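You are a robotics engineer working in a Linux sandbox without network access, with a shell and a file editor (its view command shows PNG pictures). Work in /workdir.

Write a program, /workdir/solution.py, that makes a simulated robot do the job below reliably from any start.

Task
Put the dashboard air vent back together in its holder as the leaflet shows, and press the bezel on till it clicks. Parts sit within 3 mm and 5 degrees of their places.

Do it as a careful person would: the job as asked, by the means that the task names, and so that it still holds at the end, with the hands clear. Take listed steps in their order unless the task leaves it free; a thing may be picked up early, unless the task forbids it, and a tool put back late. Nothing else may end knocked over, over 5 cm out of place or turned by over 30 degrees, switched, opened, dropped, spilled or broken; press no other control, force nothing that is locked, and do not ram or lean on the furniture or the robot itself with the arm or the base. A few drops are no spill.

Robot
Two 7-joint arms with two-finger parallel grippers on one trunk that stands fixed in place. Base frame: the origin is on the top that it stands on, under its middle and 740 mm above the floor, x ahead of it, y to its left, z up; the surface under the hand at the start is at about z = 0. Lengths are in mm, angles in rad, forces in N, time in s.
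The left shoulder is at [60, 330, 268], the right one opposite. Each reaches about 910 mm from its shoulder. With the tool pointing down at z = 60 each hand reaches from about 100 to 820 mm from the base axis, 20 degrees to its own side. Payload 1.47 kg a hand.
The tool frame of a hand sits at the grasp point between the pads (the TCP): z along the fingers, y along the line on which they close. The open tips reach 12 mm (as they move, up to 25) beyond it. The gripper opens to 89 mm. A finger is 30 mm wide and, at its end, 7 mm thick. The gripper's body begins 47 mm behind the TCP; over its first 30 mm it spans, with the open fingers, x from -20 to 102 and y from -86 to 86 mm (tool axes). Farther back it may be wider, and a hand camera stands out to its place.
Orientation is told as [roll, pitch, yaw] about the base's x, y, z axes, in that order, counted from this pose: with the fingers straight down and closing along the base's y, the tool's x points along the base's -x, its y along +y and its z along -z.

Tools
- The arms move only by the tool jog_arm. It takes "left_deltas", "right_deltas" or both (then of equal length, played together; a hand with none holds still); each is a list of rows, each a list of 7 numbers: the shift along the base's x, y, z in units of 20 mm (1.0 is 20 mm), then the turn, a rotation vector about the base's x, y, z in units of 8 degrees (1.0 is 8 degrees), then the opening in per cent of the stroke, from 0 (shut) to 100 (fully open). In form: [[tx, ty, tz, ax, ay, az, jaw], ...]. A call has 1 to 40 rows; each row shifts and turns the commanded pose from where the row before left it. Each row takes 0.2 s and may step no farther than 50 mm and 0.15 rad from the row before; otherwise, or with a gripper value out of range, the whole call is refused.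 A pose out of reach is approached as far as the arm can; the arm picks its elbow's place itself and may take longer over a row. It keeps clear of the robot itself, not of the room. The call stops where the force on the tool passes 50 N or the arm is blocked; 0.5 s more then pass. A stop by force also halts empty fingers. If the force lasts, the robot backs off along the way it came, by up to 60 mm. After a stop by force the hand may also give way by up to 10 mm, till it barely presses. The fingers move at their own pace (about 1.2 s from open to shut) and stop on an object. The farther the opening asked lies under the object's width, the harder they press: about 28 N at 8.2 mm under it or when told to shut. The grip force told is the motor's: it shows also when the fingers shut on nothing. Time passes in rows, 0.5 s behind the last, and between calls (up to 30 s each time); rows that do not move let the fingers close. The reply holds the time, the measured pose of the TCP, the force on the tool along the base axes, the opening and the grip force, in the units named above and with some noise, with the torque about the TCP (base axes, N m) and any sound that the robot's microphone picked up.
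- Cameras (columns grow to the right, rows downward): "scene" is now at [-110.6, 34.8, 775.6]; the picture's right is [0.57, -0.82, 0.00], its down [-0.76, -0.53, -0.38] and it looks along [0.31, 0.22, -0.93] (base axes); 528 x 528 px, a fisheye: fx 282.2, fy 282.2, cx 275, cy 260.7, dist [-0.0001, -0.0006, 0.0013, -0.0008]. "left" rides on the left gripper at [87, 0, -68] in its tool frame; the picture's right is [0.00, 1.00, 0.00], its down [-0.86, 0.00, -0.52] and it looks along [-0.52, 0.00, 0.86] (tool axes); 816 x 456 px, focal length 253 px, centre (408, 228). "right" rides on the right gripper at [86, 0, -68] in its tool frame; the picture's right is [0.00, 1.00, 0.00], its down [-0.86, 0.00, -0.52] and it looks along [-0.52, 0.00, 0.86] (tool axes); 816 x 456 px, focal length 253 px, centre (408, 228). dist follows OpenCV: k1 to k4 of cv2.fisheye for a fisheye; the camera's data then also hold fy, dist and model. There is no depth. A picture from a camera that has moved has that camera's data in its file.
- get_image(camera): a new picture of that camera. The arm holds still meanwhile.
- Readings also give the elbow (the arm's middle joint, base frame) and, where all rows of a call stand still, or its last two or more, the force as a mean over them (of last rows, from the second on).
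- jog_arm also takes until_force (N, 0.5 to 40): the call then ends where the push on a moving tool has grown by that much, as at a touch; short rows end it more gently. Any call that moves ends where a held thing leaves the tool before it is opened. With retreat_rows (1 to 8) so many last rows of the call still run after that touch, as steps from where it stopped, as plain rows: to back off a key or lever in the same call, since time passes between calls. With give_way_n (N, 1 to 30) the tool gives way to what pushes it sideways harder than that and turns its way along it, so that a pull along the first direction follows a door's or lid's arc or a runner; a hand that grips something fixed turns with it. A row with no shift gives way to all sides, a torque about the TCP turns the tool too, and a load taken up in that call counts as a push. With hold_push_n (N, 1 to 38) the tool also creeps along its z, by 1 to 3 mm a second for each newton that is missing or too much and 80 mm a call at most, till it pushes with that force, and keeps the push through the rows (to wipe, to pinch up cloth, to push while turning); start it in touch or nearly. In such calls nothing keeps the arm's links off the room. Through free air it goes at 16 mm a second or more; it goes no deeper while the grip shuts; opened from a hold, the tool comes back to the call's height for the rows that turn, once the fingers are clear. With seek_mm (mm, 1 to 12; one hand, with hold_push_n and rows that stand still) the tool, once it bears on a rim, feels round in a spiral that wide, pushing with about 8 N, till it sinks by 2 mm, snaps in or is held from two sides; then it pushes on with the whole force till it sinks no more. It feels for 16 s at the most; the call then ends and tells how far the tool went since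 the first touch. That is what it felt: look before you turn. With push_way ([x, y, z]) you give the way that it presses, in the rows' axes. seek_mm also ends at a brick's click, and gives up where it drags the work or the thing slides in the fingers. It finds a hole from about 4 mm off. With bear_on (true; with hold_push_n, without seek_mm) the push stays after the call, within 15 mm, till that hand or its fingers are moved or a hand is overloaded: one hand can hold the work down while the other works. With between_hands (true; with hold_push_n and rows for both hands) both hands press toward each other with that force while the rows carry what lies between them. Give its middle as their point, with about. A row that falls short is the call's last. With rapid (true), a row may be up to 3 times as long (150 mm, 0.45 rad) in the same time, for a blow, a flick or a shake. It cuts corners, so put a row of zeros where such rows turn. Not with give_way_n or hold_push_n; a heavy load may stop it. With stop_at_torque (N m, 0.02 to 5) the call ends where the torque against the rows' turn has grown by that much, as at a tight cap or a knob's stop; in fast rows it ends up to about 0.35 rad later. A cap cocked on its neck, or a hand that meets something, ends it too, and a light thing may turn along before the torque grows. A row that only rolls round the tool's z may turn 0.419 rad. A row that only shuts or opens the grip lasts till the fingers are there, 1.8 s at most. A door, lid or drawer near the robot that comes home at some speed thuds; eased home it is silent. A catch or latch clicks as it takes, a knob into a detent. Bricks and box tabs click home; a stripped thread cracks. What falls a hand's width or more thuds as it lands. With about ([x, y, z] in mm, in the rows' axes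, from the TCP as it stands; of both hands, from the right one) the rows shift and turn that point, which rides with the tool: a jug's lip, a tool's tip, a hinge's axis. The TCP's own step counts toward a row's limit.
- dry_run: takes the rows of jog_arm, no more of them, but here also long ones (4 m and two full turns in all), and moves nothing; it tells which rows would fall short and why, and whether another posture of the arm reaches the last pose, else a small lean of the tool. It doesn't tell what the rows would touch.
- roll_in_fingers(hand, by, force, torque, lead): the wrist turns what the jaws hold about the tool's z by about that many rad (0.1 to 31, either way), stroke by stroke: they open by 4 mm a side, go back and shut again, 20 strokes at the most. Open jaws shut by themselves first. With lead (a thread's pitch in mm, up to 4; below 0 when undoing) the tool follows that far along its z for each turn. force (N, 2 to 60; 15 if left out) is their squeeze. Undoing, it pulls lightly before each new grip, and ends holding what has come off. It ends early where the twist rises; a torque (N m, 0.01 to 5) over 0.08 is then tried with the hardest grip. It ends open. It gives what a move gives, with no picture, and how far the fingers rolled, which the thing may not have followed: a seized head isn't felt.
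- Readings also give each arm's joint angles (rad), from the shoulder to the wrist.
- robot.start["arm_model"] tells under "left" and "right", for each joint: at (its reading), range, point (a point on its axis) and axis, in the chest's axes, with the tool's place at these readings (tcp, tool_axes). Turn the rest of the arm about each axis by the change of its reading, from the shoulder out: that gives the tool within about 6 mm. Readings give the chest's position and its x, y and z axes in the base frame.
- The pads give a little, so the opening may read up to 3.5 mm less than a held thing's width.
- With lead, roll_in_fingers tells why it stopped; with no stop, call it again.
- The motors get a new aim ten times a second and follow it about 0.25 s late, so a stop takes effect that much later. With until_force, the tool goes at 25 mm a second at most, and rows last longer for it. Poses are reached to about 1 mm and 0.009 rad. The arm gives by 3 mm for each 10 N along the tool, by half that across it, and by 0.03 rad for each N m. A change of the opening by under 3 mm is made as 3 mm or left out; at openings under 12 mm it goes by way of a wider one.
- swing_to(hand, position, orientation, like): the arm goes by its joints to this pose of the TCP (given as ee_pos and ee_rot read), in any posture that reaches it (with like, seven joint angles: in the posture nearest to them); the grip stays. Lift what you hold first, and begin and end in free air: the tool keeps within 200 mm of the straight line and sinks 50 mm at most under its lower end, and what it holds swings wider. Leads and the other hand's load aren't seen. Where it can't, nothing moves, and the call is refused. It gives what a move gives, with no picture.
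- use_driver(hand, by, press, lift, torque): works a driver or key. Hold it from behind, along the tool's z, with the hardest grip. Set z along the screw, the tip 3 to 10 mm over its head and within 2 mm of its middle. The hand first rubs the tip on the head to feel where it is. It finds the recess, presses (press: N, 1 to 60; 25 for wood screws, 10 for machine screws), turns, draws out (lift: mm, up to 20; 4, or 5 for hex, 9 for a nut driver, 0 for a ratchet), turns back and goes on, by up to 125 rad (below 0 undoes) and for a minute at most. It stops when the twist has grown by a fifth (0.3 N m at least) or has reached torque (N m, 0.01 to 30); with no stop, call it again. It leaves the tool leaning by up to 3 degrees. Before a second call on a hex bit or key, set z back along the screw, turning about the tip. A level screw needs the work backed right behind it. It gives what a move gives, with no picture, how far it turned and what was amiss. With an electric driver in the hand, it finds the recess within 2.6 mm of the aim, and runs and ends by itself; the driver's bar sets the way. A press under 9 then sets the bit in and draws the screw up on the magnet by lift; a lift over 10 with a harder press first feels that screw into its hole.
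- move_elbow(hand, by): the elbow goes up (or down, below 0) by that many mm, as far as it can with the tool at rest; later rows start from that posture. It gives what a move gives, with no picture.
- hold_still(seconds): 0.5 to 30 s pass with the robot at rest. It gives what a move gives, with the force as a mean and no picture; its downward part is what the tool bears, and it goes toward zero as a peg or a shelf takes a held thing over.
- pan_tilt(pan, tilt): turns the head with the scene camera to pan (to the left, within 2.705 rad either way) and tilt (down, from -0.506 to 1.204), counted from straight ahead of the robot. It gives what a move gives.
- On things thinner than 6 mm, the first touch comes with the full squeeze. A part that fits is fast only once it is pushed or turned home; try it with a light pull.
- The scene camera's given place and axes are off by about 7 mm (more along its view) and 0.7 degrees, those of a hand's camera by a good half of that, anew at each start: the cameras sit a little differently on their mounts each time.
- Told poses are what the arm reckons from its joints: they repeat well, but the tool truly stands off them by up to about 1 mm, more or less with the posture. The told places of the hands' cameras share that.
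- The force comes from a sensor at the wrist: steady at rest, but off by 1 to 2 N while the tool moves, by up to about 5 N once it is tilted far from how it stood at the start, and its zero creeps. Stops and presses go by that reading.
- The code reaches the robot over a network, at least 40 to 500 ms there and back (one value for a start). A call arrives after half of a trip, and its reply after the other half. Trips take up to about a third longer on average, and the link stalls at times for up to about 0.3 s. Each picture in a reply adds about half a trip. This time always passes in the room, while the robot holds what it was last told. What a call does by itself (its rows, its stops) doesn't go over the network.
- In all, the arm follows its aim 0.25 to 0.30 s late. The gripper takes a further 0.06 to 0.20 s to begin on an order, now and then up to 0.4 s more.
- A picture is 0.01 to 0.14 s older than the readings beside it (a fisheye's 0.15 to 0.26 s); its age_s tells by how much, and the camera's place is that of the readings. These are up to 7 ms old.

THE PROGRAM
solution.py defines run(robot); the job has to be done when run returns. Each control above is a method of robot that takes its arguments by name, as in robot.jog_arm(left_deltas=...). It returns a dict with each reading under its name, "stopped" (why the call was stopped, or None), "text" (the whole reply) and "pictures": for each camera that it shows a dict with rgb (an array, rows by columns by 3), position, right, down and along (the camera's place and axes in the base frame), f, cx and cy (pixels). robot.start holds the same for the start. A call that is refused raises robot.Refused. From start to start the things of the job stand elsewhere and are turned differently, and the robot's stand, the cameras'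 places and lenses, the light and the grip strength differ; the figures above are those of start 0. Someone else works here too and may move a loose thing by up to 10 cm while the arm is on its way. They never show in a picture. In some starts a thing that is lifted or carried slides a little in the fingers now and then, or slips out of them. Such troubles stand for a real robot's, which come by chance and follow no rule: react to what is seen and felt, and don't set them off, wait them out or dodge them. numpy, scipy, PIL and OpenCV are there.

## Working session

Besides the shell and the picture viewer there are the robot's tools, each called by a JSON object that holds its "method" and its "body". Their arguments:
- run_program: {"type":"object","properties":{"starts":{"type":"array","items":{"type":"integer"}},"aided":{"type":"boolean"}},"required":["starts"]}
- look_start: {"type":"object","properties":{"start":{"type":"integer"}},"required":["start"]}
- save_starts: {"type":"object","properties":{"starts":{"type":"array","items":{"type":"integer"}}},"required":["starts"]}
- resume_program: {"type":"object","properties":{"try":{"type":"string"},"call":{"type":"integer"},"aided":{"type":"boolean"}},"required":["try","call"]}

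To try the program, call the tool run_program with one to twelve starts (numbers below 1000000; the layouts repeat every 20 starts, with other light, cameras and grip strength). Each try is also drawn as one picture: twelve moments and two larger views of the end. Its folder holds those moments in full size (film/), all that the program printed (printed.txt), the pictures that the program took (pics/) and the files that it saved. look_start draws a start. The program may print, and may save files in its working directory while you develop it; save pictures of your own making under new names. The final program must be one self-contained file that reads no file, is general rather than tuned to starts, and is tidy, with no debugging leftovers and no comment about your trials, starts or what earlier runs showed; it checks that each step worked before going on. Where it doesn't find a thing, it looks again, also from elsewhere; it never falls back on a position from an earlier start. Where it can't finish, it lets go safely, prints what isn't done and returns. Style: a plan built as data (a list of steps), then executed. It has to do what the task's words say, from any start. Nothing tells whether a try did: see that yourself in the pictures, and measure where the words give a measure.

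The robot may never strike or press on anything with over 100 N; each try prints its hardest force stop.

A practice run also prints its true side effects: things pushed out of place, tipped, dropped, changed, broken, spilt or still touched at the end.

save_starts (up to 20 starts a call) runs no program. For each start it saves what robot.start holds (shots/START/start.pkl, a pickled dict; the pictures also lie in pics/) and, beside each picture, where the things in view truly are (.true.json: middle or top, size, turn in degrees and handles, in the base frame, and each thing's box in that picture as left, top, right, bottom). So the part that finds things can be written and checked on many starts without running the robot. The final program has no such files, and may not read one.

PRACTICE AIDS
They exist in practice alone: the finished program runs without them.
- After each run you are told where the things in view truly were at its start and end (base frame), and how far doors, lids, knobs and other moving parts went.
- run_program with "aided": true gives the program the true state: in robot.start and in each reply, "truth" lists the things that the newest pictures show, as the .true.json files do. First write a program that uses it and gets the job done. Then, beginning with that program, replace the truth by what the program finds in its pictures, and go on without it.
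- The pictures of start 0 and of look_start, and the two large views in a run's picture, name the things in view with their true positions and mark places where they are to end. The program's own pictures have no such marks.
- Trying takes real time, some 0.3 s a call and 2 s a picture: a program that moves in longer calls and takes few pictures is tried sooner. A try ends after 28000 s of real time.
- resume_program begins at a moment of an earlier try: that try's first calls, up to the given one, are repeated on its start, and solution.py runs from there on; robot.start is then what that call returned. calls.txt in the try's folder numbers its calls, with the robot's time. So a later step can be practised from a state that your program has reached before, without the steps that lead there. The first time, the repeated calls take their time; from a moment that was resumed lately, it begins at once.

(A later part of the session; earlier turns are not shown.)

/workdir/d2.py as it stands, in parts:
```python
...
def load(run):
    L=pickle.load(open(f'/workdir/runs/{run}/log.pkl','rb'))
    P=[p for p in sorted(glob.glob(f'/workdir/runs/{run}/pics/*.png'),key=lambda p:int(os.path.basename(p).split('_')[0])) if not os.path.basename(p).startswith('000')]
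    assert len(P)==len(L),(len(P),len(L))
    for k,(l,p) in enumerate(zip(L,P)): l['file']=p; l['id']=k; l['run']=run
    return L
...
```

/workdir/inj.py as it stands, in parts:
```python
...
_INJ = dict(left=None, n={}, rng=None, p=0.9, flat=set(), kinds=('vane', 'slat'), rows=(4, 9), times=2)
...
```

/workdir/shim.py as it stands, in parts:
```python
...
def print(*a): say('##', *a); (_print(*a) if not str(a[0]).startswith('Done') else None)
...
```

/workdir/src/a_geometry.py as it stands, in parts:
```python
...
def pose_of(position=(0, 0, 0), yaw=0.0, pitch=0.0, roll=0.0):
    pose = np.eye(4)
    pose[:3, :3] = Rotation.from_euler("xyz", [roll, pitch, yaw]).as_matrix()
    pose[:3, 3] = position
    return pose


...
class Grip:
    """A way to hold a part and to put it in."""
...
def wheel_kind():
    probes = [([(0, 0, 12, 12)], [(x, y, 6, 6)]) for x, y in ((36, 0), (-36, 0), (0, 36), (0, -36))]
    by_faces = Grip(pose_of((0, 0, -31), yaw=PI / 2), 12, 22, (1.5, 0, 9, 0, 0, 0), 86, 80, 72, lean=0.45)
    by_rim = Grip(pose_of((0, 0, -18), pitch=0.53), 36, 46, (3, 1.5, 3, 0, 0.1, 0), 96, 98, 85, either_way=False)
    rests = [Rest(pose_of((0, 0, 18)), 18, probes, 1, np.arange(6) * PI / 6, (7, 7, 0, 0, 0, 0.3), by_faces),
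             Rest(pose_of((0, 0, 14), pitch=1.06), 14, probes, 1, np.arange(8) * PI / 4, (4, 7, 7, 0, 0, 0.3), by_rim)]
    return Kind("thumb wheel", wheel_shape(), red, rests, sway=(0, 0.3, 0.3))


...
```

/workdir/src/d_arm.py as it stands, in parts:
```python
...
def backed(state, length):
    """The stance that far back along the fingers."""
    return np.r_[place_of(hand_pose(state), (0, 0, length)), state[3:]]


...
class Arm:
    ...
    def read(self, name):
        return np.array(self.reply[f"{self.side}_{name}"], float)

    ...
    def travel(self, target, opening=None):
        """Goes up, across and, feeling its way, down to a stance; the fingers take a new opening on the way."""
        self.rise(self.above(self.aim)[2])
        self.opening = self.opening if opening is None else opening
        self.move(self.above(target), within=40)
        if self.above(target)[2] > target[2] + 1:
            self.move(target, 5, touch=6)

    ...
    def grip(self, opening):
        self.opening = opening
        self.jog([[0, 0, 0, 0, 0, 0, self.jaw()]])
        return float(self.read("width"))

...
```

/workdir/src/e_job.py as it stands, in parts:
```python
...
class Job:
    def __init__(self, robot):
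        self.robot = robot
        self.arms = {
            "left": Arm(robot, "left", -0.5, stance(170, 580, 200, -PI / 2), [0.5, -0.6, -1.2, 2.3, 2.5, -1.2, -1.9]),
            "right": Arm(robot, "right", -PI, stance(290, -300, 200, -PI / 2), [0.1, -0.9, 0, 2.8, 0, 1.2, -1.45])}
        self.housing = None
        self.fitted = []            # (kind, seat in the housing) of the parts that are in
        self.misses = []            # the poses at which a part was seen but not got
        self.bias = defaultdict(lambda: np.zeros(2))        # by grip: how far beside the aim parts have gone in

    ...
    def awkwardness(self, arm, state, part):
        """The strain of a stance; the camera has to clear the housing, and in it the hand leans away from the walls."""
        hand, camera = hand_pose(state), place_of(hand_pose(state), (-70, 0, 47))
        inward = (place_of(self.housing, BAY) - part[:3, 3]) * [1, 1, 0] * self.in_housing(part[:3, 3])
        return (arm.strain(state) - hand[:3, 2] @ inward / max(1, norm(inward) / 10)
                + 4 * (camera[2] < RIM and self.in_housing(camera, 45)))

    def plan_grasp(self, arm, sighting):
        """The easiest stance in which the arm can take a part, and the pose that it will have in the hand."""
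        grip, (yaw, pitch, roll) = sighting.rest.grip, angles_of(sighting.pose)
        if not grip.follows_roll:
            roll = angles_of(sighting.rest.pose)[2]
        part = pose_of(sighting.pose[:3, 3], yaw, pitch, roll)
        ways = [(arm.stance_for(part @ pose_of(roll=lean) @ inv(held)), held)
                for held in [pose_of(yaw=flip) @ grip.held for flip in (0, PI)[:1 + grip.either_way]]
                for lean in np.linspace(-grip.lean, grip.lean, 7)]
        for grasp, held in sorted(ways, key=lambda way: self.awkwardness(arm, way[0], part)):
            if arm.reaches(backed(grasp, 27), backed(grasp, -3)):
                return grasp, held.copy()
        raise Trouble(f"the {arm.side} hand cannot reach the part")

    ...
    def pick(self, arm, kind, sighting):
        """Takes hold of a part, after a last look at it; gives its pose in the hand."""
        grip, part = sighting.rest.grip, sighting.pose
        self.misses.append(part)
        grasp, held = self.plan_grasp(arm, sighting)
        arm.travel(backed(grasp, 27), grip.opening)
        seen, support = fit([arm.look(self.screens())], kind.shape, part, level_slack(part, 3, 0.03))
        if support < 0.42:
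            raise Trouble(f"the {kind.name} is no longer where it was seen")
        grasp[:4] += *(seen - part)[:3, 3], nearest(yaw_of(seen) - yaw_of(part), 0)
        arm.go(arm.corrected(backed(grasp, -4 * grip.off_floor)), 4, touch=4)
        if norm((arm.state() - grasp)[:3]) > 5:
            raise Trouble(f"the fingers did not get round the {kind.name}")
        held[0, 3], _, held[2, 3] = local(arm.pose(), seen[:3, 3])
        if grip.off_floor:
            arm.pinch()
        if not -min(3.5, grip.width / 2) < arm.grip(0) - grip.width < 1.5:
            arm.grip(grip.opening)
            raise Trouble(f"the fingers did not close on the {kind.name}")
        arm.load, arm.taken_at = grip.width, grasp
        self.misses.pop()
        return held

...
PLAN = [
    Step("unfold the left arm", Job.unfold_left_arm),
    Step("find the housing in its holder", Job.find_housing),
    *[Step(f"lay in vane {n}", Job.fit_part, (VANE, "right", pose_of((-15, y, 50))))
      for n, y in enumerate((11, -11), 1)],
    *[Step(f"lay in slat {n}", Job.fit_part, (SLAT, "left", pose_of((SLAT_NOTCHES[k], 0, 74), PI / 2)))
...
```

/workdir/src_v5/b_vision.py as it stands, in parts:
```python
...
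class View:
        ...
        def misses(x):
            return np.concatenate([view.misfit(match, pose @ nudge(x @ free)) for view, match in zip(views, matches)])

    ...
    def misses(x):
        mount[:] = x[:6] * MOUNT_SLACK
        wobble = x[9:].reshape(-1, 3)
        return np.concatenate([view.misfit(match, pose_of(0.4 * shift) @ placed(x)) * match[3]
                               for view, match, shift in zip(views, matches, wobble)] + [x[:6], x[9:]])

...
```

```bash
cd /workdir && python3 - <<'EOF'
def sub(path, old, new):
    s = open(path).read(); assert s.count(old) == 1, (path, old, s.count(old)); open(path, 'w').write(s.replace(old, new))
A, E = 'src/a_geometry.py', 'src/e_job.py'
sub(A, '''    by_rim = Grip(pose_of((0, 0, -18), pitch=0.53), 36, 46, (3, 1.5, 3, 0, 0.1, 0), 96, 98, 85, either_way=False)
''', '''    by_rim = Grip(pose_of((0, 0, -18), pitch=0.53), 36, 43, (3, 1.5, 3, 0, 0.1, 0), 96, 98, 85,
                  lean=0.9, either_way=False)
''')
sub(E, '''        self.misses = []            # the poses at which a part was seen but not got
''', '''        self.misses = []            # the poses at which a part was seen but not got,
        self.vain_grasps = []       # and the stances in which the hands failed to get it
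''')
sub(E, '''        """The easiest stance in which the arm can take a part, and the pose that it will have in the hand."""
        grip, (yaw''', '''        """The easiest stance that has not yet failed to take a part, and the pose that it will have in the hand."""
        def cost(way):
            repeats = sum(norm((way[0] - vain) * [1, 1, 1, 50, 50, 50]) < 25 for vain in self.vain_grasps)
            return self.awkwardness(arm, way[0], part) + 6 * repeats

        grip, (yaw''')
sub(E, 'sorted(ways, key=lambda way: self.awkwardness(arm, way[0], part)):', 'sorted(ways, key=cost):')
sub(E, '''        grasp, held = self.plan_grasp(arm, sighting)
        arm.travel(backed(grasp, 27), grip.opening)
''', '''        grasp, held = self.plan_grasp(arm, sighting)
        self.vain_grasps.append(grasp)
        arm.travel(backed(grasp, 27), grip.opening)
''')
sub(E, '''        self.misses.pop()
''', '''        del self.misses[-1], self.vain_grasps[-1]
''')
sub(E, '''        self.misses = []
        for attempt''', '''        self.misses, self.vain_grasps = [], []
        for attempt''')
EOF
python3 - <<'EOF'
import pickle
for run in ('032_start15','032_start16'):
    L=pickle.load(open(f'/workdir/runs/{run}/log.pkl','rb')); print([(i,l['where'],l['call']) for i,l in enumerate(L) if l['where'] in('search','pick')][:14])
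EOF
cat > only_wb.py <<'EOF'

PLAN[:] = PLAN[:4] + [s for s in PLAN if 'thumb wheel' in s.title]
_INJ.update(kinds=('thumb wheel',), p=1.0, rows=(3, 9), times=3)
EOF
./build.sh shim.py inj.py only_wb.py
```

```text
[(5, 'search', 23), (6, 'search', 25), (7, 'search', 27), (8, 'pick', 31), (11, 'search', 46), (12, 'search', 48), (13, 'search', 50), (14, 'pick', 54), (17, 'search', 68), (18, 'search', 70), (19, 'search', 72), (20, 'pick', 76), (23, 'search', 91), (24, 'search', 93)]
[(5, 'search', 23), (6, 'search', 25), (7, 'search', 27), (8, 'pick', 31), (11, 'search', 47), (12, 'search', 49), (13, 'search', 51), (14, 'pick', 55), (17, 'search', 66), (18, 'search', 68), (19, 'search', 70), (20, 'pick', 74), (23, 'search', 84), (24, 'search', 86)]
1226 solution.py
```

{"method": "run_program", "body": {"starts": [3,7,9,15,16,19], "aided": true}}

```text
start 3: the program ran to its end; ended at 426 s after 227 calls; force stops 0; side effects: none; picture: runs/033_start3/film.png
truly, at the start (base frame, mm): silver slat middle [193.0, 437.0, 15.0], turned -86.0 degrees; silver slat middle [238.0, 440.0, 15.0], turned -86.0 degrees; silver slat middle [283.0, 443.0, 15.0], turned -86.0 degrees; silver slat middle [198.0, 353.0, 15.0], turned -86.0 degrees; silver slat middle [243.0, 356.0, 15.0], turned -86.0 degrees; silver slat middle [288.0, 359.0, 15.0], turned -86.0 degrees; white vane middle [187.0, -88.0, 15.0], turned -89.0 degrees; white vane middle [227.0, -88.0, 15.0], turned -89.0 degrees; red thumb wheel middle [210.0, -206.0, 22.0], turned -89.0 degrees; black bezel middle [301.0, -121.0, 11.0], turned -89.0 degrees; air vent leaflet middle [551.0, 147.0, 133.0], turned -85.0 degrees; vent housing middle [250.0, 150.0, 51.0], turned -90.0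 degrees; vent holder middle [250.0, 150.0, 19.0], turned -90.0 degrees; grey parts tray middle [255.0, -122.0, 7.0], turned -89.0 degrees; garage door section middle [826.0, 39.0, 427.0], turned to -0.0 degrees (shut 0.0, open 95.0)
truly, at the end (base frame, mm): silver slat middle [193.0, 437.0, 15.0], turned -86.0 degrees; silver slat middle [238.0, 440.0, 15.0], turned -86.0 degrees; silver slat middle [283.0, 443.0, 15.0], turned -86.0 degrees; silver slat middle [198.0, 353.0, 15.0], turned -86.0 degrees; silver slat middle [243.0, 356.0, 15.0], turned -86.0 degrees; silver slat middle [288.0, 359.0, 15.0], turned -86.0 degrees; white vane middle [261.0, 165.0, 46.0], turned -90.0 degrees; white vane middle [239.0, 165.0, 46.0], turned -90.0 degrees; red thumb wheel middle [250.0, 84.0, 74.0], turned -91.0 degrees; black bezel middle [301.0, -120.0, 11.0], turned -90.0 degrees; vent housing middle [250.0, 150.0, 51.0], turned -90.0 degrees; vent holder middle [250.0, 150.0, 19.0], turned -90.0 degrees; grey parts tray middle [255.0, -121.0, 7.0], turned -89.0 degrees; blue parts tray middle [240.0, 398.0, 6.0], turned -86.0 degrees; air vent leaflet middle [551.0, 147.0, 133.0], turned -85.0 degrees
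truly, parts that move: garage door section turns from 0 (shut) to 95 (open) degrees: -0 at the start, -0 to -0 on the way, -0 at the end
Trying again, as the fingers did not get round the thumb wheel
Trying again, as the fingers did not get round the thumb wheel
Trying again, as the right hand sees no thumb wheel that it can take
Trying again, as the left hand sees no thumb wheel that it can take
Trying again, as the part slipped out of the fingers

start 7: the program ran to its end; ended at 275 s after 152 calls; force stops 0; side effects: none; picture: runs/033_start7/film.png
truly, at the start (base frame, mm): silver slat middle [204.0, 435.0, 15.0], turned -89.0 degrees; silver slat middle [249.0, 436.0, 15.0], turned -89.0 degrees; silver slat middle [294.0, 437.0, 15.0], turned -89.0 degrees; silver slat middle [206.0, 351.0, 15.0], turned -89.0 degrees; silver slat middle [251.0, 352.0, 15.0], turned -89.0 degrees; silver slat middle [296.0, 353.0, 15.0], turned -89.0 degrees; white vane middle [187.0, -76.0, 15.0], turned -90.0 degrees; white vane middle [227.0, -76.0, 15.0], turned -90.0 degrees; red thumb wheel middle [209.0, -194.0, 22.0], turned -90.0 degrees; black bezel middle [301.0, -110.0, 11.0], turned -90.0 degrees; air vent leaflet middle [543.0, 185.0, 133.0], turned -93.0 degrees; vent housing middle [250.0, 150.0, 51.0], turned -90.0 degrees; grey parts tray middle [255.0, -110.0, 7.0], turned -90.0 degrees; vent holder middle [250.0, 150.0, 19.0], turned -90.0 degrees; garage door section middle [826.0, 39.0, 427.0], turned to -0.0 degrees (shut 0.0, open 95.0)
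truly, at the end (base frame, mm): silver slat middle [204.0, 435.0, 15.0], turned -89.0 degrees; silver slat middle [249.0, 436.0, 15.0], turned -89.0 degrees; silver slat middle [294.0, 437.0, 15.0], turned -89.0 degrees; silver slat middle [206.0, 351.0, 15.0], turned -89.0 degrees; silver slat middle [251.0, 352.0, 15.0], turned -89.0 degrees; silver slat middle [296.0, 353.0, 15.0], turned -89.0 degrees; white vane middle [261.0, 165.0, 46.0], turned -90.0 degrees; white vane middle [239.0, 164.0, 46.0], turned -90.0 degrees; red thumb wheel middle [250.0, 84.0, 74.0], turned 91.0 degrees; black bezel middle [301.0, -110.0, 11.0], turned -90.0 degrees; vent housing middle [250.0, 150.0, 51.0], turned -90.0 degrees; vent holder middle [250.0, 150.0, 19.0], turned -90.0 degrees; grey parts tray middle [254.0, -110.0, 7.0], turned -90.0 degrees; blue parts tray middle [250.0, 394.0, 6.0], turned -89.0 degrees; air vent leaflet middle [543.0, 185.0, 133.0], turned -93.0 degrees
truly, parts that move: garage door section turns from 0 (shut) to 95 (open) degrees: -0 at the start, -0 to -0 on the way, -0 at the end
Trying again, as the part slipped out of the fingers
Trying again, as the part slipped out of the fingers

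start 9: the program ran to its end; ended at 734 s after 419 calls; force stops 0; side effects: none; picture: runs/033_start9/film.png
truly, at the start (base frame, mm): silver slat middle [194.0, 429.0, 15.0], turned -84.0 degrees; silver slat middle [238.0, 434.0, 15.0], turned -84.0 degrees; silver slat middle [283.0, 438.0, 15.0], turned -84.0 degrees; silver slat middle [202.0, 346.0, 15.0], turned -84.0 degrees; silver slat middle [247.0, 350.0, 15.0], turned -84.0 degrees; silver slat middle [291.0, 355.0, 15.0], turned -84.0 degrees; white vane middle [187.0, -76.0, 15.0], turned -90.0 degrees; white vane middle [227.0, -76.0, 15.0], turned -90.0 degrees; red thumb wheel middle [209.0, -194.0, 22.0], turned -90.0 degrees; black bezel middle [293.0, -126.0, 11.0], turned -81.0 degrees; air vent leaflet middle [554.0, 76.0, 133.0], turned -88.0 degrees; vent housing middle [250.0, 150.0, 51.0], turned -90.0 degrees; vent holder middle [250.0, 150.0, 19.0], turned -90.0 degrees; grey parts tray middle [255.0, -110.0, 7.0], turned -90.0 degrees; garage door section middle [826.0, 39.0, 427.0], turned to -0.0 degrees (shut 0.0, open 95.0)
truly, at the end (base frame, mm): silver slat middle [238.0, 434.0, 15.0], turned -84.0 degrees; silver slat middle [283.0, 438.0, 15.0], turned -84.0 degrees; silver slat middle [202.0, 346.0, 15.0], turned -84.0 degrees; silver slat middle [247.0, 350.0, 15.0], turned -84.0 degrees; silver slat middle [291.0, 355.0, 15.0], turned -84.0 degrees; white vane middle [260.0, 165.0, 46.0], turned -90.0 degrees; white vane middle [238.0, 165.0, 46.0], turned -90.0 degrees; red thumb wheel middle [295.0, -430.0, 14.0], turned -39.0 degrees; black bezel middle [293.0, -126.0, 11.0], turned -81.0 degrees; grey parts tray middle [255.0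, -110.0, 7.0], turned -90.0 degrees; blue parts tray middle [242.0, 392.0, 6.0], turned -84.0 degrees; teal towel middle [503.0, -395.0, 20.0], its own corners [[523.0, -391.0, 1.0], [573.0, -454.0, 1.0], [517.0, -434.0, 51.0], [436.0, -300.0, 1.0]], 29% lying open
truly, parts that move: garage door section turns from 0 (shut) to 95 (open) degrees: -0 at the start, -0 to -0 on the way, -0 at the end
Trying again, as the part slipped out of the fingers
Trying again, as the fingers did not get round the thumb wheel
Trying again, as the fingers did not get round the thumb wheel
Trying again, as the fingers did not get round the thumb wheel
Trying again, as the fingers did not get round the thumb wheel
Trying again, as the fingers did not get round the thumb wheel
Trying again, as the fingers did not get round the thumb wheel
Trying again, as the fingers did not get round the thumb wheel
Trying again, as the fingers did not get round the thumb wheel
Trying again, as the fingers did not get round the thumb wheel
Trying again, as the right hand sees no thumb wheel that it can take
Trying again, as the left hand sees no thumb wheel that it can take
Stopped, as the thumb wheel would not go in. Not done: lay in the thumb wheel

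start 15: the program ran to its end; ended at 247 s after 140 calls; force stops 0; side effects: none; picture: runs/033_start15/film.png
truly, at the start (base frame, mm): silver slat middle [202.0, 538.0, 15.0], turned -94.0 degrees; silver slat middle [247.0, 535.0, 15.0], turned -94.0 degrees; silver slat middle [291.0, 531.0, 15.0], turned -94.0 degrees; silver slat middle [195.0, 454.0, 15.0], turned -94.0 degrees; silver slat middle [240.0, 451.0, 15.0], turned -94.0 degrees; silver slat middle [285.0, 448.0, 15.0], turned -94.0 degrees; white vane middle [187.0, 24.0, 15.0], turned -90.0 degrees; white vane middle [227.0, 24.0, 15.0], turned -90.0 degrees; red thumb wheel middle [209.0, -94.0, 22.0], turned -90.0 degrees; black bezel middle [301.0, -10.0, 11.0], turned -90.0 degrees; vent housing middle [250.0, 250.0, 51.0], turned -90.0 degrees; grey parts tray middle [255.0, -10.0, 7.0], turned -90.0 degrees; vent holder middle [250.0, 250.0, 19.0], turned -90.0 degrees; air vent leaflet middle [561.0, 270.0, 133.0], turned -92.0 degrees
truly, at the end (base frame, mm): silver slat middle [202.0, 538.0, 15.0], turned -94.0 degrees; silver slat middle [247.0, 535.0, 15.0], turned -94.0 degrees; silver slat middle [291.0, 531.0, 15.0], turned -94.0 degrees; silver slat middle [195.0, 454.0, 15.0], turned -94.0 degrees; silver slat middle [240.0, 451.0, 15.0], turned -94.0 degrees; silver slat middle [285.0, 448.0, 15.0], turned -94.0 degrees; white vane middle [261.0, 265.0, 46.0], turned -90.0 degrees; white vane middle [239.0, 264.0, 46.0], turned -90.0 degrees; red thumb wheel middle [251.0, 183.0, 74.0], turned 90.0 degrees; black bezel middle [301.0, -10.0, 11.0], turned -90.0 degrees; vent housing middle [250.0, 249.0, 51.0], turned -90.0 degrees; vent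 holder middle [250.0, 250.0, 19.0], turned -90.0 degrees; blue parts tray middle [243.0, 493.0, 6.0], turned -94.0 degrees; grey parts tray middle [255.0, -10.0, 7.0], turned -90.0 degrees; air vent leaflet middle [561.0, 270.0, 133.0], turned -92.0 degrees
Trying again, as the part slipped out of the fingers

start 16: the program ran to its end; ended at 274 s after 153 calls; force stops 0; side effects: none; picture: runs/033_start16/film.png
truly, at the start (base frame, mm): silver slat middle [155.0, 532.0, 15.0], turned -90.0 degrees; silver slat middle [200.0, 532.0, 15.0], turned -90.0 degrees; silver slat middle [245.0, 532.0, 15.0], turned -90.0 degrees; silver slat middle [155.0, 448.0, 15.0], turned -90.0 degrees; silver slat middle [200.0, 448.0, 15.0], turned -90.0 degrees; silver slat middle [245.0, 448.0, 15.0], turned -90.0 degrees; white vane middle [138.0, -18.0, 15.0], turned -67.0 degrees; white vane middle [175.0, -2.0, 15.0], turned -67.0 degrees; red thumb wheel middle [204.0, -118.0, 22.0], turned -67.0 degrees; black bezel middle [256.0, -5.0, 11.0], turned -67.0 degrees; air vent leaflet middle [512.0, 170.0, 133.0], turned -87.0 degrees; garage door section middle [777.0, 139.0, 427.0], turned to -0.0 degrees (shut 0.0, open 95.0); grey parts tray middle [214.0, -23.0, 7.0], turned -67.0 degrees; vent housing middle [200.0, 250.0, 51.0], turned -90.0 degrees
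truly, at the end (base frame, mm): silver slat middle [155.0, 532.0, 15.0], turned -90.0 degrees; silver slat middle [200.0, 532.0, 15.0], turned -90.0 degrees; silver slat middle [245.0, 532.0, 15.0], turned -90.0 degrees; silver slat middle [155.0, 448.0, 15.0], turned -90.0 degrees; silver slat middle [200.0, 448.0, 15.0], turned -90.0 degrees; silver slat middle [245.0, 448.0, 15.0], turned -90.0 degrees; white vane middle [189.0, 264.0, 46.0], turned -90.0 degrees; white vane middle [210.0, 265.0, 46.0], turned -90.0 degrees; red thumb wheel middle [200.0, 184.0, 74.0], turned -90.0 degrees; black bezel middle [257.0, -6.0, 11.0], turned -67.0 degrees; vent housing middle [200.0, 250.0, 51.0], turned -90.0 degrees; vent holder middle [200.0, 250.0, 19.0], turned -90.0 degrees; blue parts tray middle [200.0, 490.0, 6.0], turned -90.0 degrees; grey parts tray middle [215.0, -24.0, 7.0], turned -67.0 degrees; air vent leaflet middle [512.0, 170.0, 133.0], turned -87.0 degrees
truly, parts that move: garage door section turns from 0 (shut) to 95 (open) degrees: -0 at the start, -0 to -0 on the way, -0 at the end
Trying again, as the part slipped out of the fingers
Trying again, as the part slipped out of the fingers

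start 19: the program ran to its end; ended at 278 s after 164 calls; force stops 0; side effects: none; picture: runs/033_start19/film.png
truly, at the start (base frame, mm): silver slat middle [149.0, 543.0, 15.0], turned -95.0 degrees; silver slat middle [194.0, 539.0, 15.0], turned -95.0 degrees; silver slat middle [239.0, 535.0, 15.0], turned -95.0 degrees; silver slat middle [143.0, 459.0, 15.0], turned -95.0 degrees; silver slat middle [188.0, 455.0, 15.0], turned -95.0 degrees; silver slat middle [233.0, 452.0, 15.0], turned -95.0 degrees; white vane middle [137.0, 24.0, 15.0], turned -90.0 degrees; white vane middle [177.0, 24.0, 15.0], turned -90.0 degrees; red thumb wheel middle [159.0, -94.0, 22.0], turned -90.0 degrees; black bezel middle [251.0, -10.0, 11.0], turned -90.0 degrees; air vent leaflet middle [485.0, 321.0, 133.0], turned -81.0 degrees; grey parts tray middle [205.0, -10.0, 7.0], turned -90.0 degrees; vent housing middle [200.0, 250.0, 51.0], turned -90.0 degrees; garage door section middle [776.0, 139.0, 427.0], turned to -0.0 degrees (shut 0.0, open 95.0); blue parts tray middle [191.0, 497.0, 6.0], turned -95.0 degrees; vent holder middle [200.0, 250.0, 19.0], turned -90.0 degrees
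truly, at the end (base frame, mm): silver slat middle [149.0, 543.0, 15.0], turned -95.0 degrees; silver slat middle [194.0, 539.0, 15.0], turned -95.0 degrees; silver slat middle [239.0, 535.0, 15.0], turned -95.0 degrees; silver slat middle [143.0, 459.0, 15.0], turned -95.0 degrees; silver slat middle [188.0, 455.0, 15.0], turned -95.0 degrees; silver slat middle [233.0, 452.0, 15.0], turned -95.0 degrees; white vane middle [189.0, 266.0, 46.0], turned -90.0 degrees; white vane middle [211.0, 266.0, 46.0], turned -90.0 degrees; red thumb wheel middle [200.0, 185.0, 74.0], turned -91.0 degrees; black bezel middle [257.0, -8.0, 11.0], turned -88.0 degrees; vent housing middle [200.0, 251.0, 51.0], turned -90.0 degrees; vent holder middle [200.0, 250.0, 19.0], turned -90.0 degrees; blue parts tray middle [191.0, 497.0, 6.0], turned -95.0 degrees; grey parts tray middle [211.0, -10.0, 7.0], turned -88.0 degrees; air vent leaflet middle [485.0, 321.0, 133.0], turned -81.0 degrees
truly, parts that move: garage door section turns from 0 (shut) to 95 (open) degrees: -0 at the start, -0 to -0 on the way, -0 at the end
Trying again, as the part slipped out of the fingers
Trying again, as the fingers did not get round the thumb wheel
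```

```bash
cd /workdir; ls; ls runs | tail -12; grep -E "PICK|feel|dry|examine|##" runs/033_start3/out.txt | head -80
```

```text
aided1.py
aided2.py
base1.py
br.py
build.sh
c_left.npy
c_right.npy
cases.pkl
cases_f.pkl
d2.py
ds.py
ds3.py
exp_drop.py
exp_flip.py
exp_pinch.py
exp_pins.py
exp_reach.py
exp_slide.py
f1.py
f2.py
f3.py
f4.py
f5.py
f6.py
g1.py
g2.py
g3.py
g4.py
inj.py
k1.py
k2.py
k3.py
k4.py
kin.py
lib0.py
lib1.py
m1.py
m2.py
m3.py
m4.py
m4b.py
m5.py
mont.py
mounts.pkl
only_wb.py
pg.py
pics
rough.pkl
runs
shim.py
shots
solution.py
src
src_v1
src_v2
src_v3
src_v4
src_v5
st.py
start0
summ.py
sw.py
sw2.py
t0.py
t1.py
t2.py
t3.py
t4.py
t5.py
tr.py
u1.py
u2.py
u3.py
u4.py
u5.py
u6.py
u7.py
v1.py
vw.py
z1.py
z2.py
z3.py
z4.py
z5.py
z6.py
031_start13
031_start18
032_start15
032_start16
032_start2
032_start6
033_start15
033_start16
033_start19
033_start3
033_start7
033_start9
   9.9 ## Done: unfold the left arm
  11.7 ## Done: find the housing in its holder
  44.4   examine [6, 7] vane [187.1 -88.2  19. ] y90.4 p0.0 r0.0 s0.93 | true [187.0, -88.0, 15.0] y-89.0 t0
  44.4   PICK vane rest 0 [187.1 -88.2  19. ] y90.4 p0.0 r0.0
  54.0     feel ok [186.9 -87.8  40.6] ypr [-89.6  -0.4   0.1] err [-0.3 -0.2  0.3] F [-0.1  0.1  0.1]
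  64.1     feel ok [254.5 164.8 123.3] ypr [-90.1  -0.1  14.8] err [-0.2 -0.8 -0.2] F [-0.2 -0.3 -0.4]
  67.5     feel ok [254.9 165.   95.8] ypr [-90.2  -0.1  14.9] err [-0.1 -0.6  0.1] F [ 0.  -0.3 -0.7]
  76.9   examine [10, 11] vane [261.3 164.9  50. ] y-90.3 p0.0 r0.0 s0.89 | true [261.0, 165.0, 46.0] y-90.0 t0
  76.9 ## Done: lay in vane 1
  97.3   examine [13, 14] vane [227.1 -87.7  19. ] y90.5 p0.0 r0.0 s0.94 | true [227.0, -88.0, 15.0] y-89.0 t0
  97.3   PICK vane rest 0 [227.1 -87.7  19. ] y90.5 p0.0 r0.0
 107.2     feel ok [227.2 -87.7  41.3] ypr [-89.5  -0.1  -0.2] err [-0.2  0.4  0.7] F [-0.1 -0.1  0.3]
 117.5     feel ok [244.2 165.1 125.1] ypr [-90.1  -0.1 -14.8] err [-0.5  0.1  0.7] F [-0.1  0.5  0.3]
 121.2     feel ok [244.1 164.9  96.2] ypr [-90.1  -0.1 -14.8] err [-0.9 -0.  -0.1] F [-0.2  0.   0.3]
 130.6   examine [17, 18] vane [239.2 165.1  50. ] y-90.6 p0.0 r0.0 s0.94 | true [239.0, 165.0, 46.0] y-90.0 t0
 130.6 ## Done: lay in vane 2
 151.5   examine [20, 21] thumb wheel [ 210.2 -205.8   22. ] y91.3 p0.0 r0.0 s0.64 | true [210.0, -206.0, 22.0] y-89.0 t5
 151.5   PICK thumb wheel rest 0 [ 210.2 -205.8   22. ] y91.3 p0.0 r0.0
 163.6     feel ok [ 208.4 -205.7   75.2] ypr [-178.8   -0.2    0. ] err [-2.5  0.9 22.4] F [-0.1  0.   0. ]
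 163.6 ## Trying again, as the fingers did not get round the thumb wheel
 170.2   examine [23, 24] thumb wheel [251.4  88.5  74. ] y-92.6 p0.0 r0.0 s0.32 | true [210.0, -206.0, 22.0] y-89.0 t5
 190.1   examine [26, 27] thumb wheel [ 209.8 -205.8   22. ] y89.5 p0.0 r0.0 s0.60 | true [210.0, -206.0, 22.0] y-89.0 t5
 190.1   PICK thumb wheel rest 0 [ 209.8 -205.8   22. ] y89.5 p0.0 r0.0
 202.1     feel ok [ 210.1 -205.2   73.2] ypr [-0.5  0.1  0.1] err [ 0.5  1.2 19.5] F [-0.2 -0.1  0.3]
 202.1 ## Trying again, as the fingers did not get round the thumb wheel
 211.6   examine [29, 30] thumb wheel [251.4  88.3  74. ] y-91.2 p0.0 r0.0 s0.37 | true [210.0, -206.0, 22.0] y-89.0 t5
 232.5   examine [32, 33] thumb wheel [ 210.  -205.8   22. ] y88.5 p0.0 r0.0 s0.66 | true [210.0, -206.0, 22.0] y-89.0 t5
 256.6 ## Trying again, as the right hand sees no thumb wheel that it can take
 282.7   examine [42, 43] thumb wheel [250.5  81.3  74. ] y-88.6 p0.0 r0.0 s0.35 | true [210.0, -206.0, 22.0] y-89.0 t5
 300.4     dry left hand would fall short: row 3, 4, 5 (row 3: joint 1 at its end (1 is at the shoulder); short by 11.0 mm and 0.017 rad; another posture of the arm reaches the last pos
 300.4 ## Trying again, as the left hand sees no thumb wheel that it can take
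 311.9   examine [48, 49] thumb wheel [252.8  87.8  88.9] y-93.0 p7.4 r-0.1 s0.36 | true [210.0, -206.0, 22.0] y-89.0 t5
 335.0   examine [51, 52] thumb wheel [ 210.  -206.4   21.6] y90.6 p2.0 r-0.1 s0.71 | true [210.0, -206.0, 22.0] y-89.0 t5
 335.0   PICK thumb wheel rest 0 [ 210.  -206.4   21.6] y90.6 p2.0 r-0.1
 335.0     dry right hand would fall short: row 9, 10, 11, 15, 16, 17 (row 9: joint 2, 4 at its end (1 is at the shoulder); short by 3.0 mm and 0.122 rad; no clear posture reaches the l
 348.5     feel ok [ 223.  -205.2   49.7] ypr [-180.4  -25.8    2.6] err [0.6 0.2 1.1] F [0.  0.5 0.5]
 355.5 ## Trying again, as the part slipped out of the fingers
 362.5   examine [54, 55] thumb wheel [251.3  80.4  74. ] y-85.9 p0.0 r0.0 s0.39 | true [238.0, -61.0, 18.0] y1.0 t105
 385.9   examine [57, 58] thumb wheel [237.9 -61.1  17.4] y4.5 p53.6 r-34.5 s0.75 | true [238.0, -61.0, 18.0] y1.0 t105
 385.9   PICK thumb wheel rest 1 [237.9 -61.1  17.4] y4.5 p53.6 r-34.5
 401.8     feel ok [244.9 -60.9  33.4] ypr [ 4.3 23.2  0. ] err [-0.1 -0.7 -0.9] F [-0.2  0.5  0.2]
 414.2     feel ok [249.6  94.6 116.6] ypr [-90.5 -35.    0. ] err [-0.3 -0.  -0.9] F [ 0.2 -0.3  0.6]
 416.1     feel STOP [249.7  94.8 110.4] ypr [-90.5 -35.    0. ] err [ 0.   0.1 10. ] F [ 0.  -0.2  3.4]
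 425.4   examine [61, 62] thumb wheel [249.6  83.7  74. ] y-91.4 p0.0 r0.0 s0.74 | true [250.0, 84.0, 74.0] y-91.0 t135
 425.4 ## Done: lay in the thumb wheel
```

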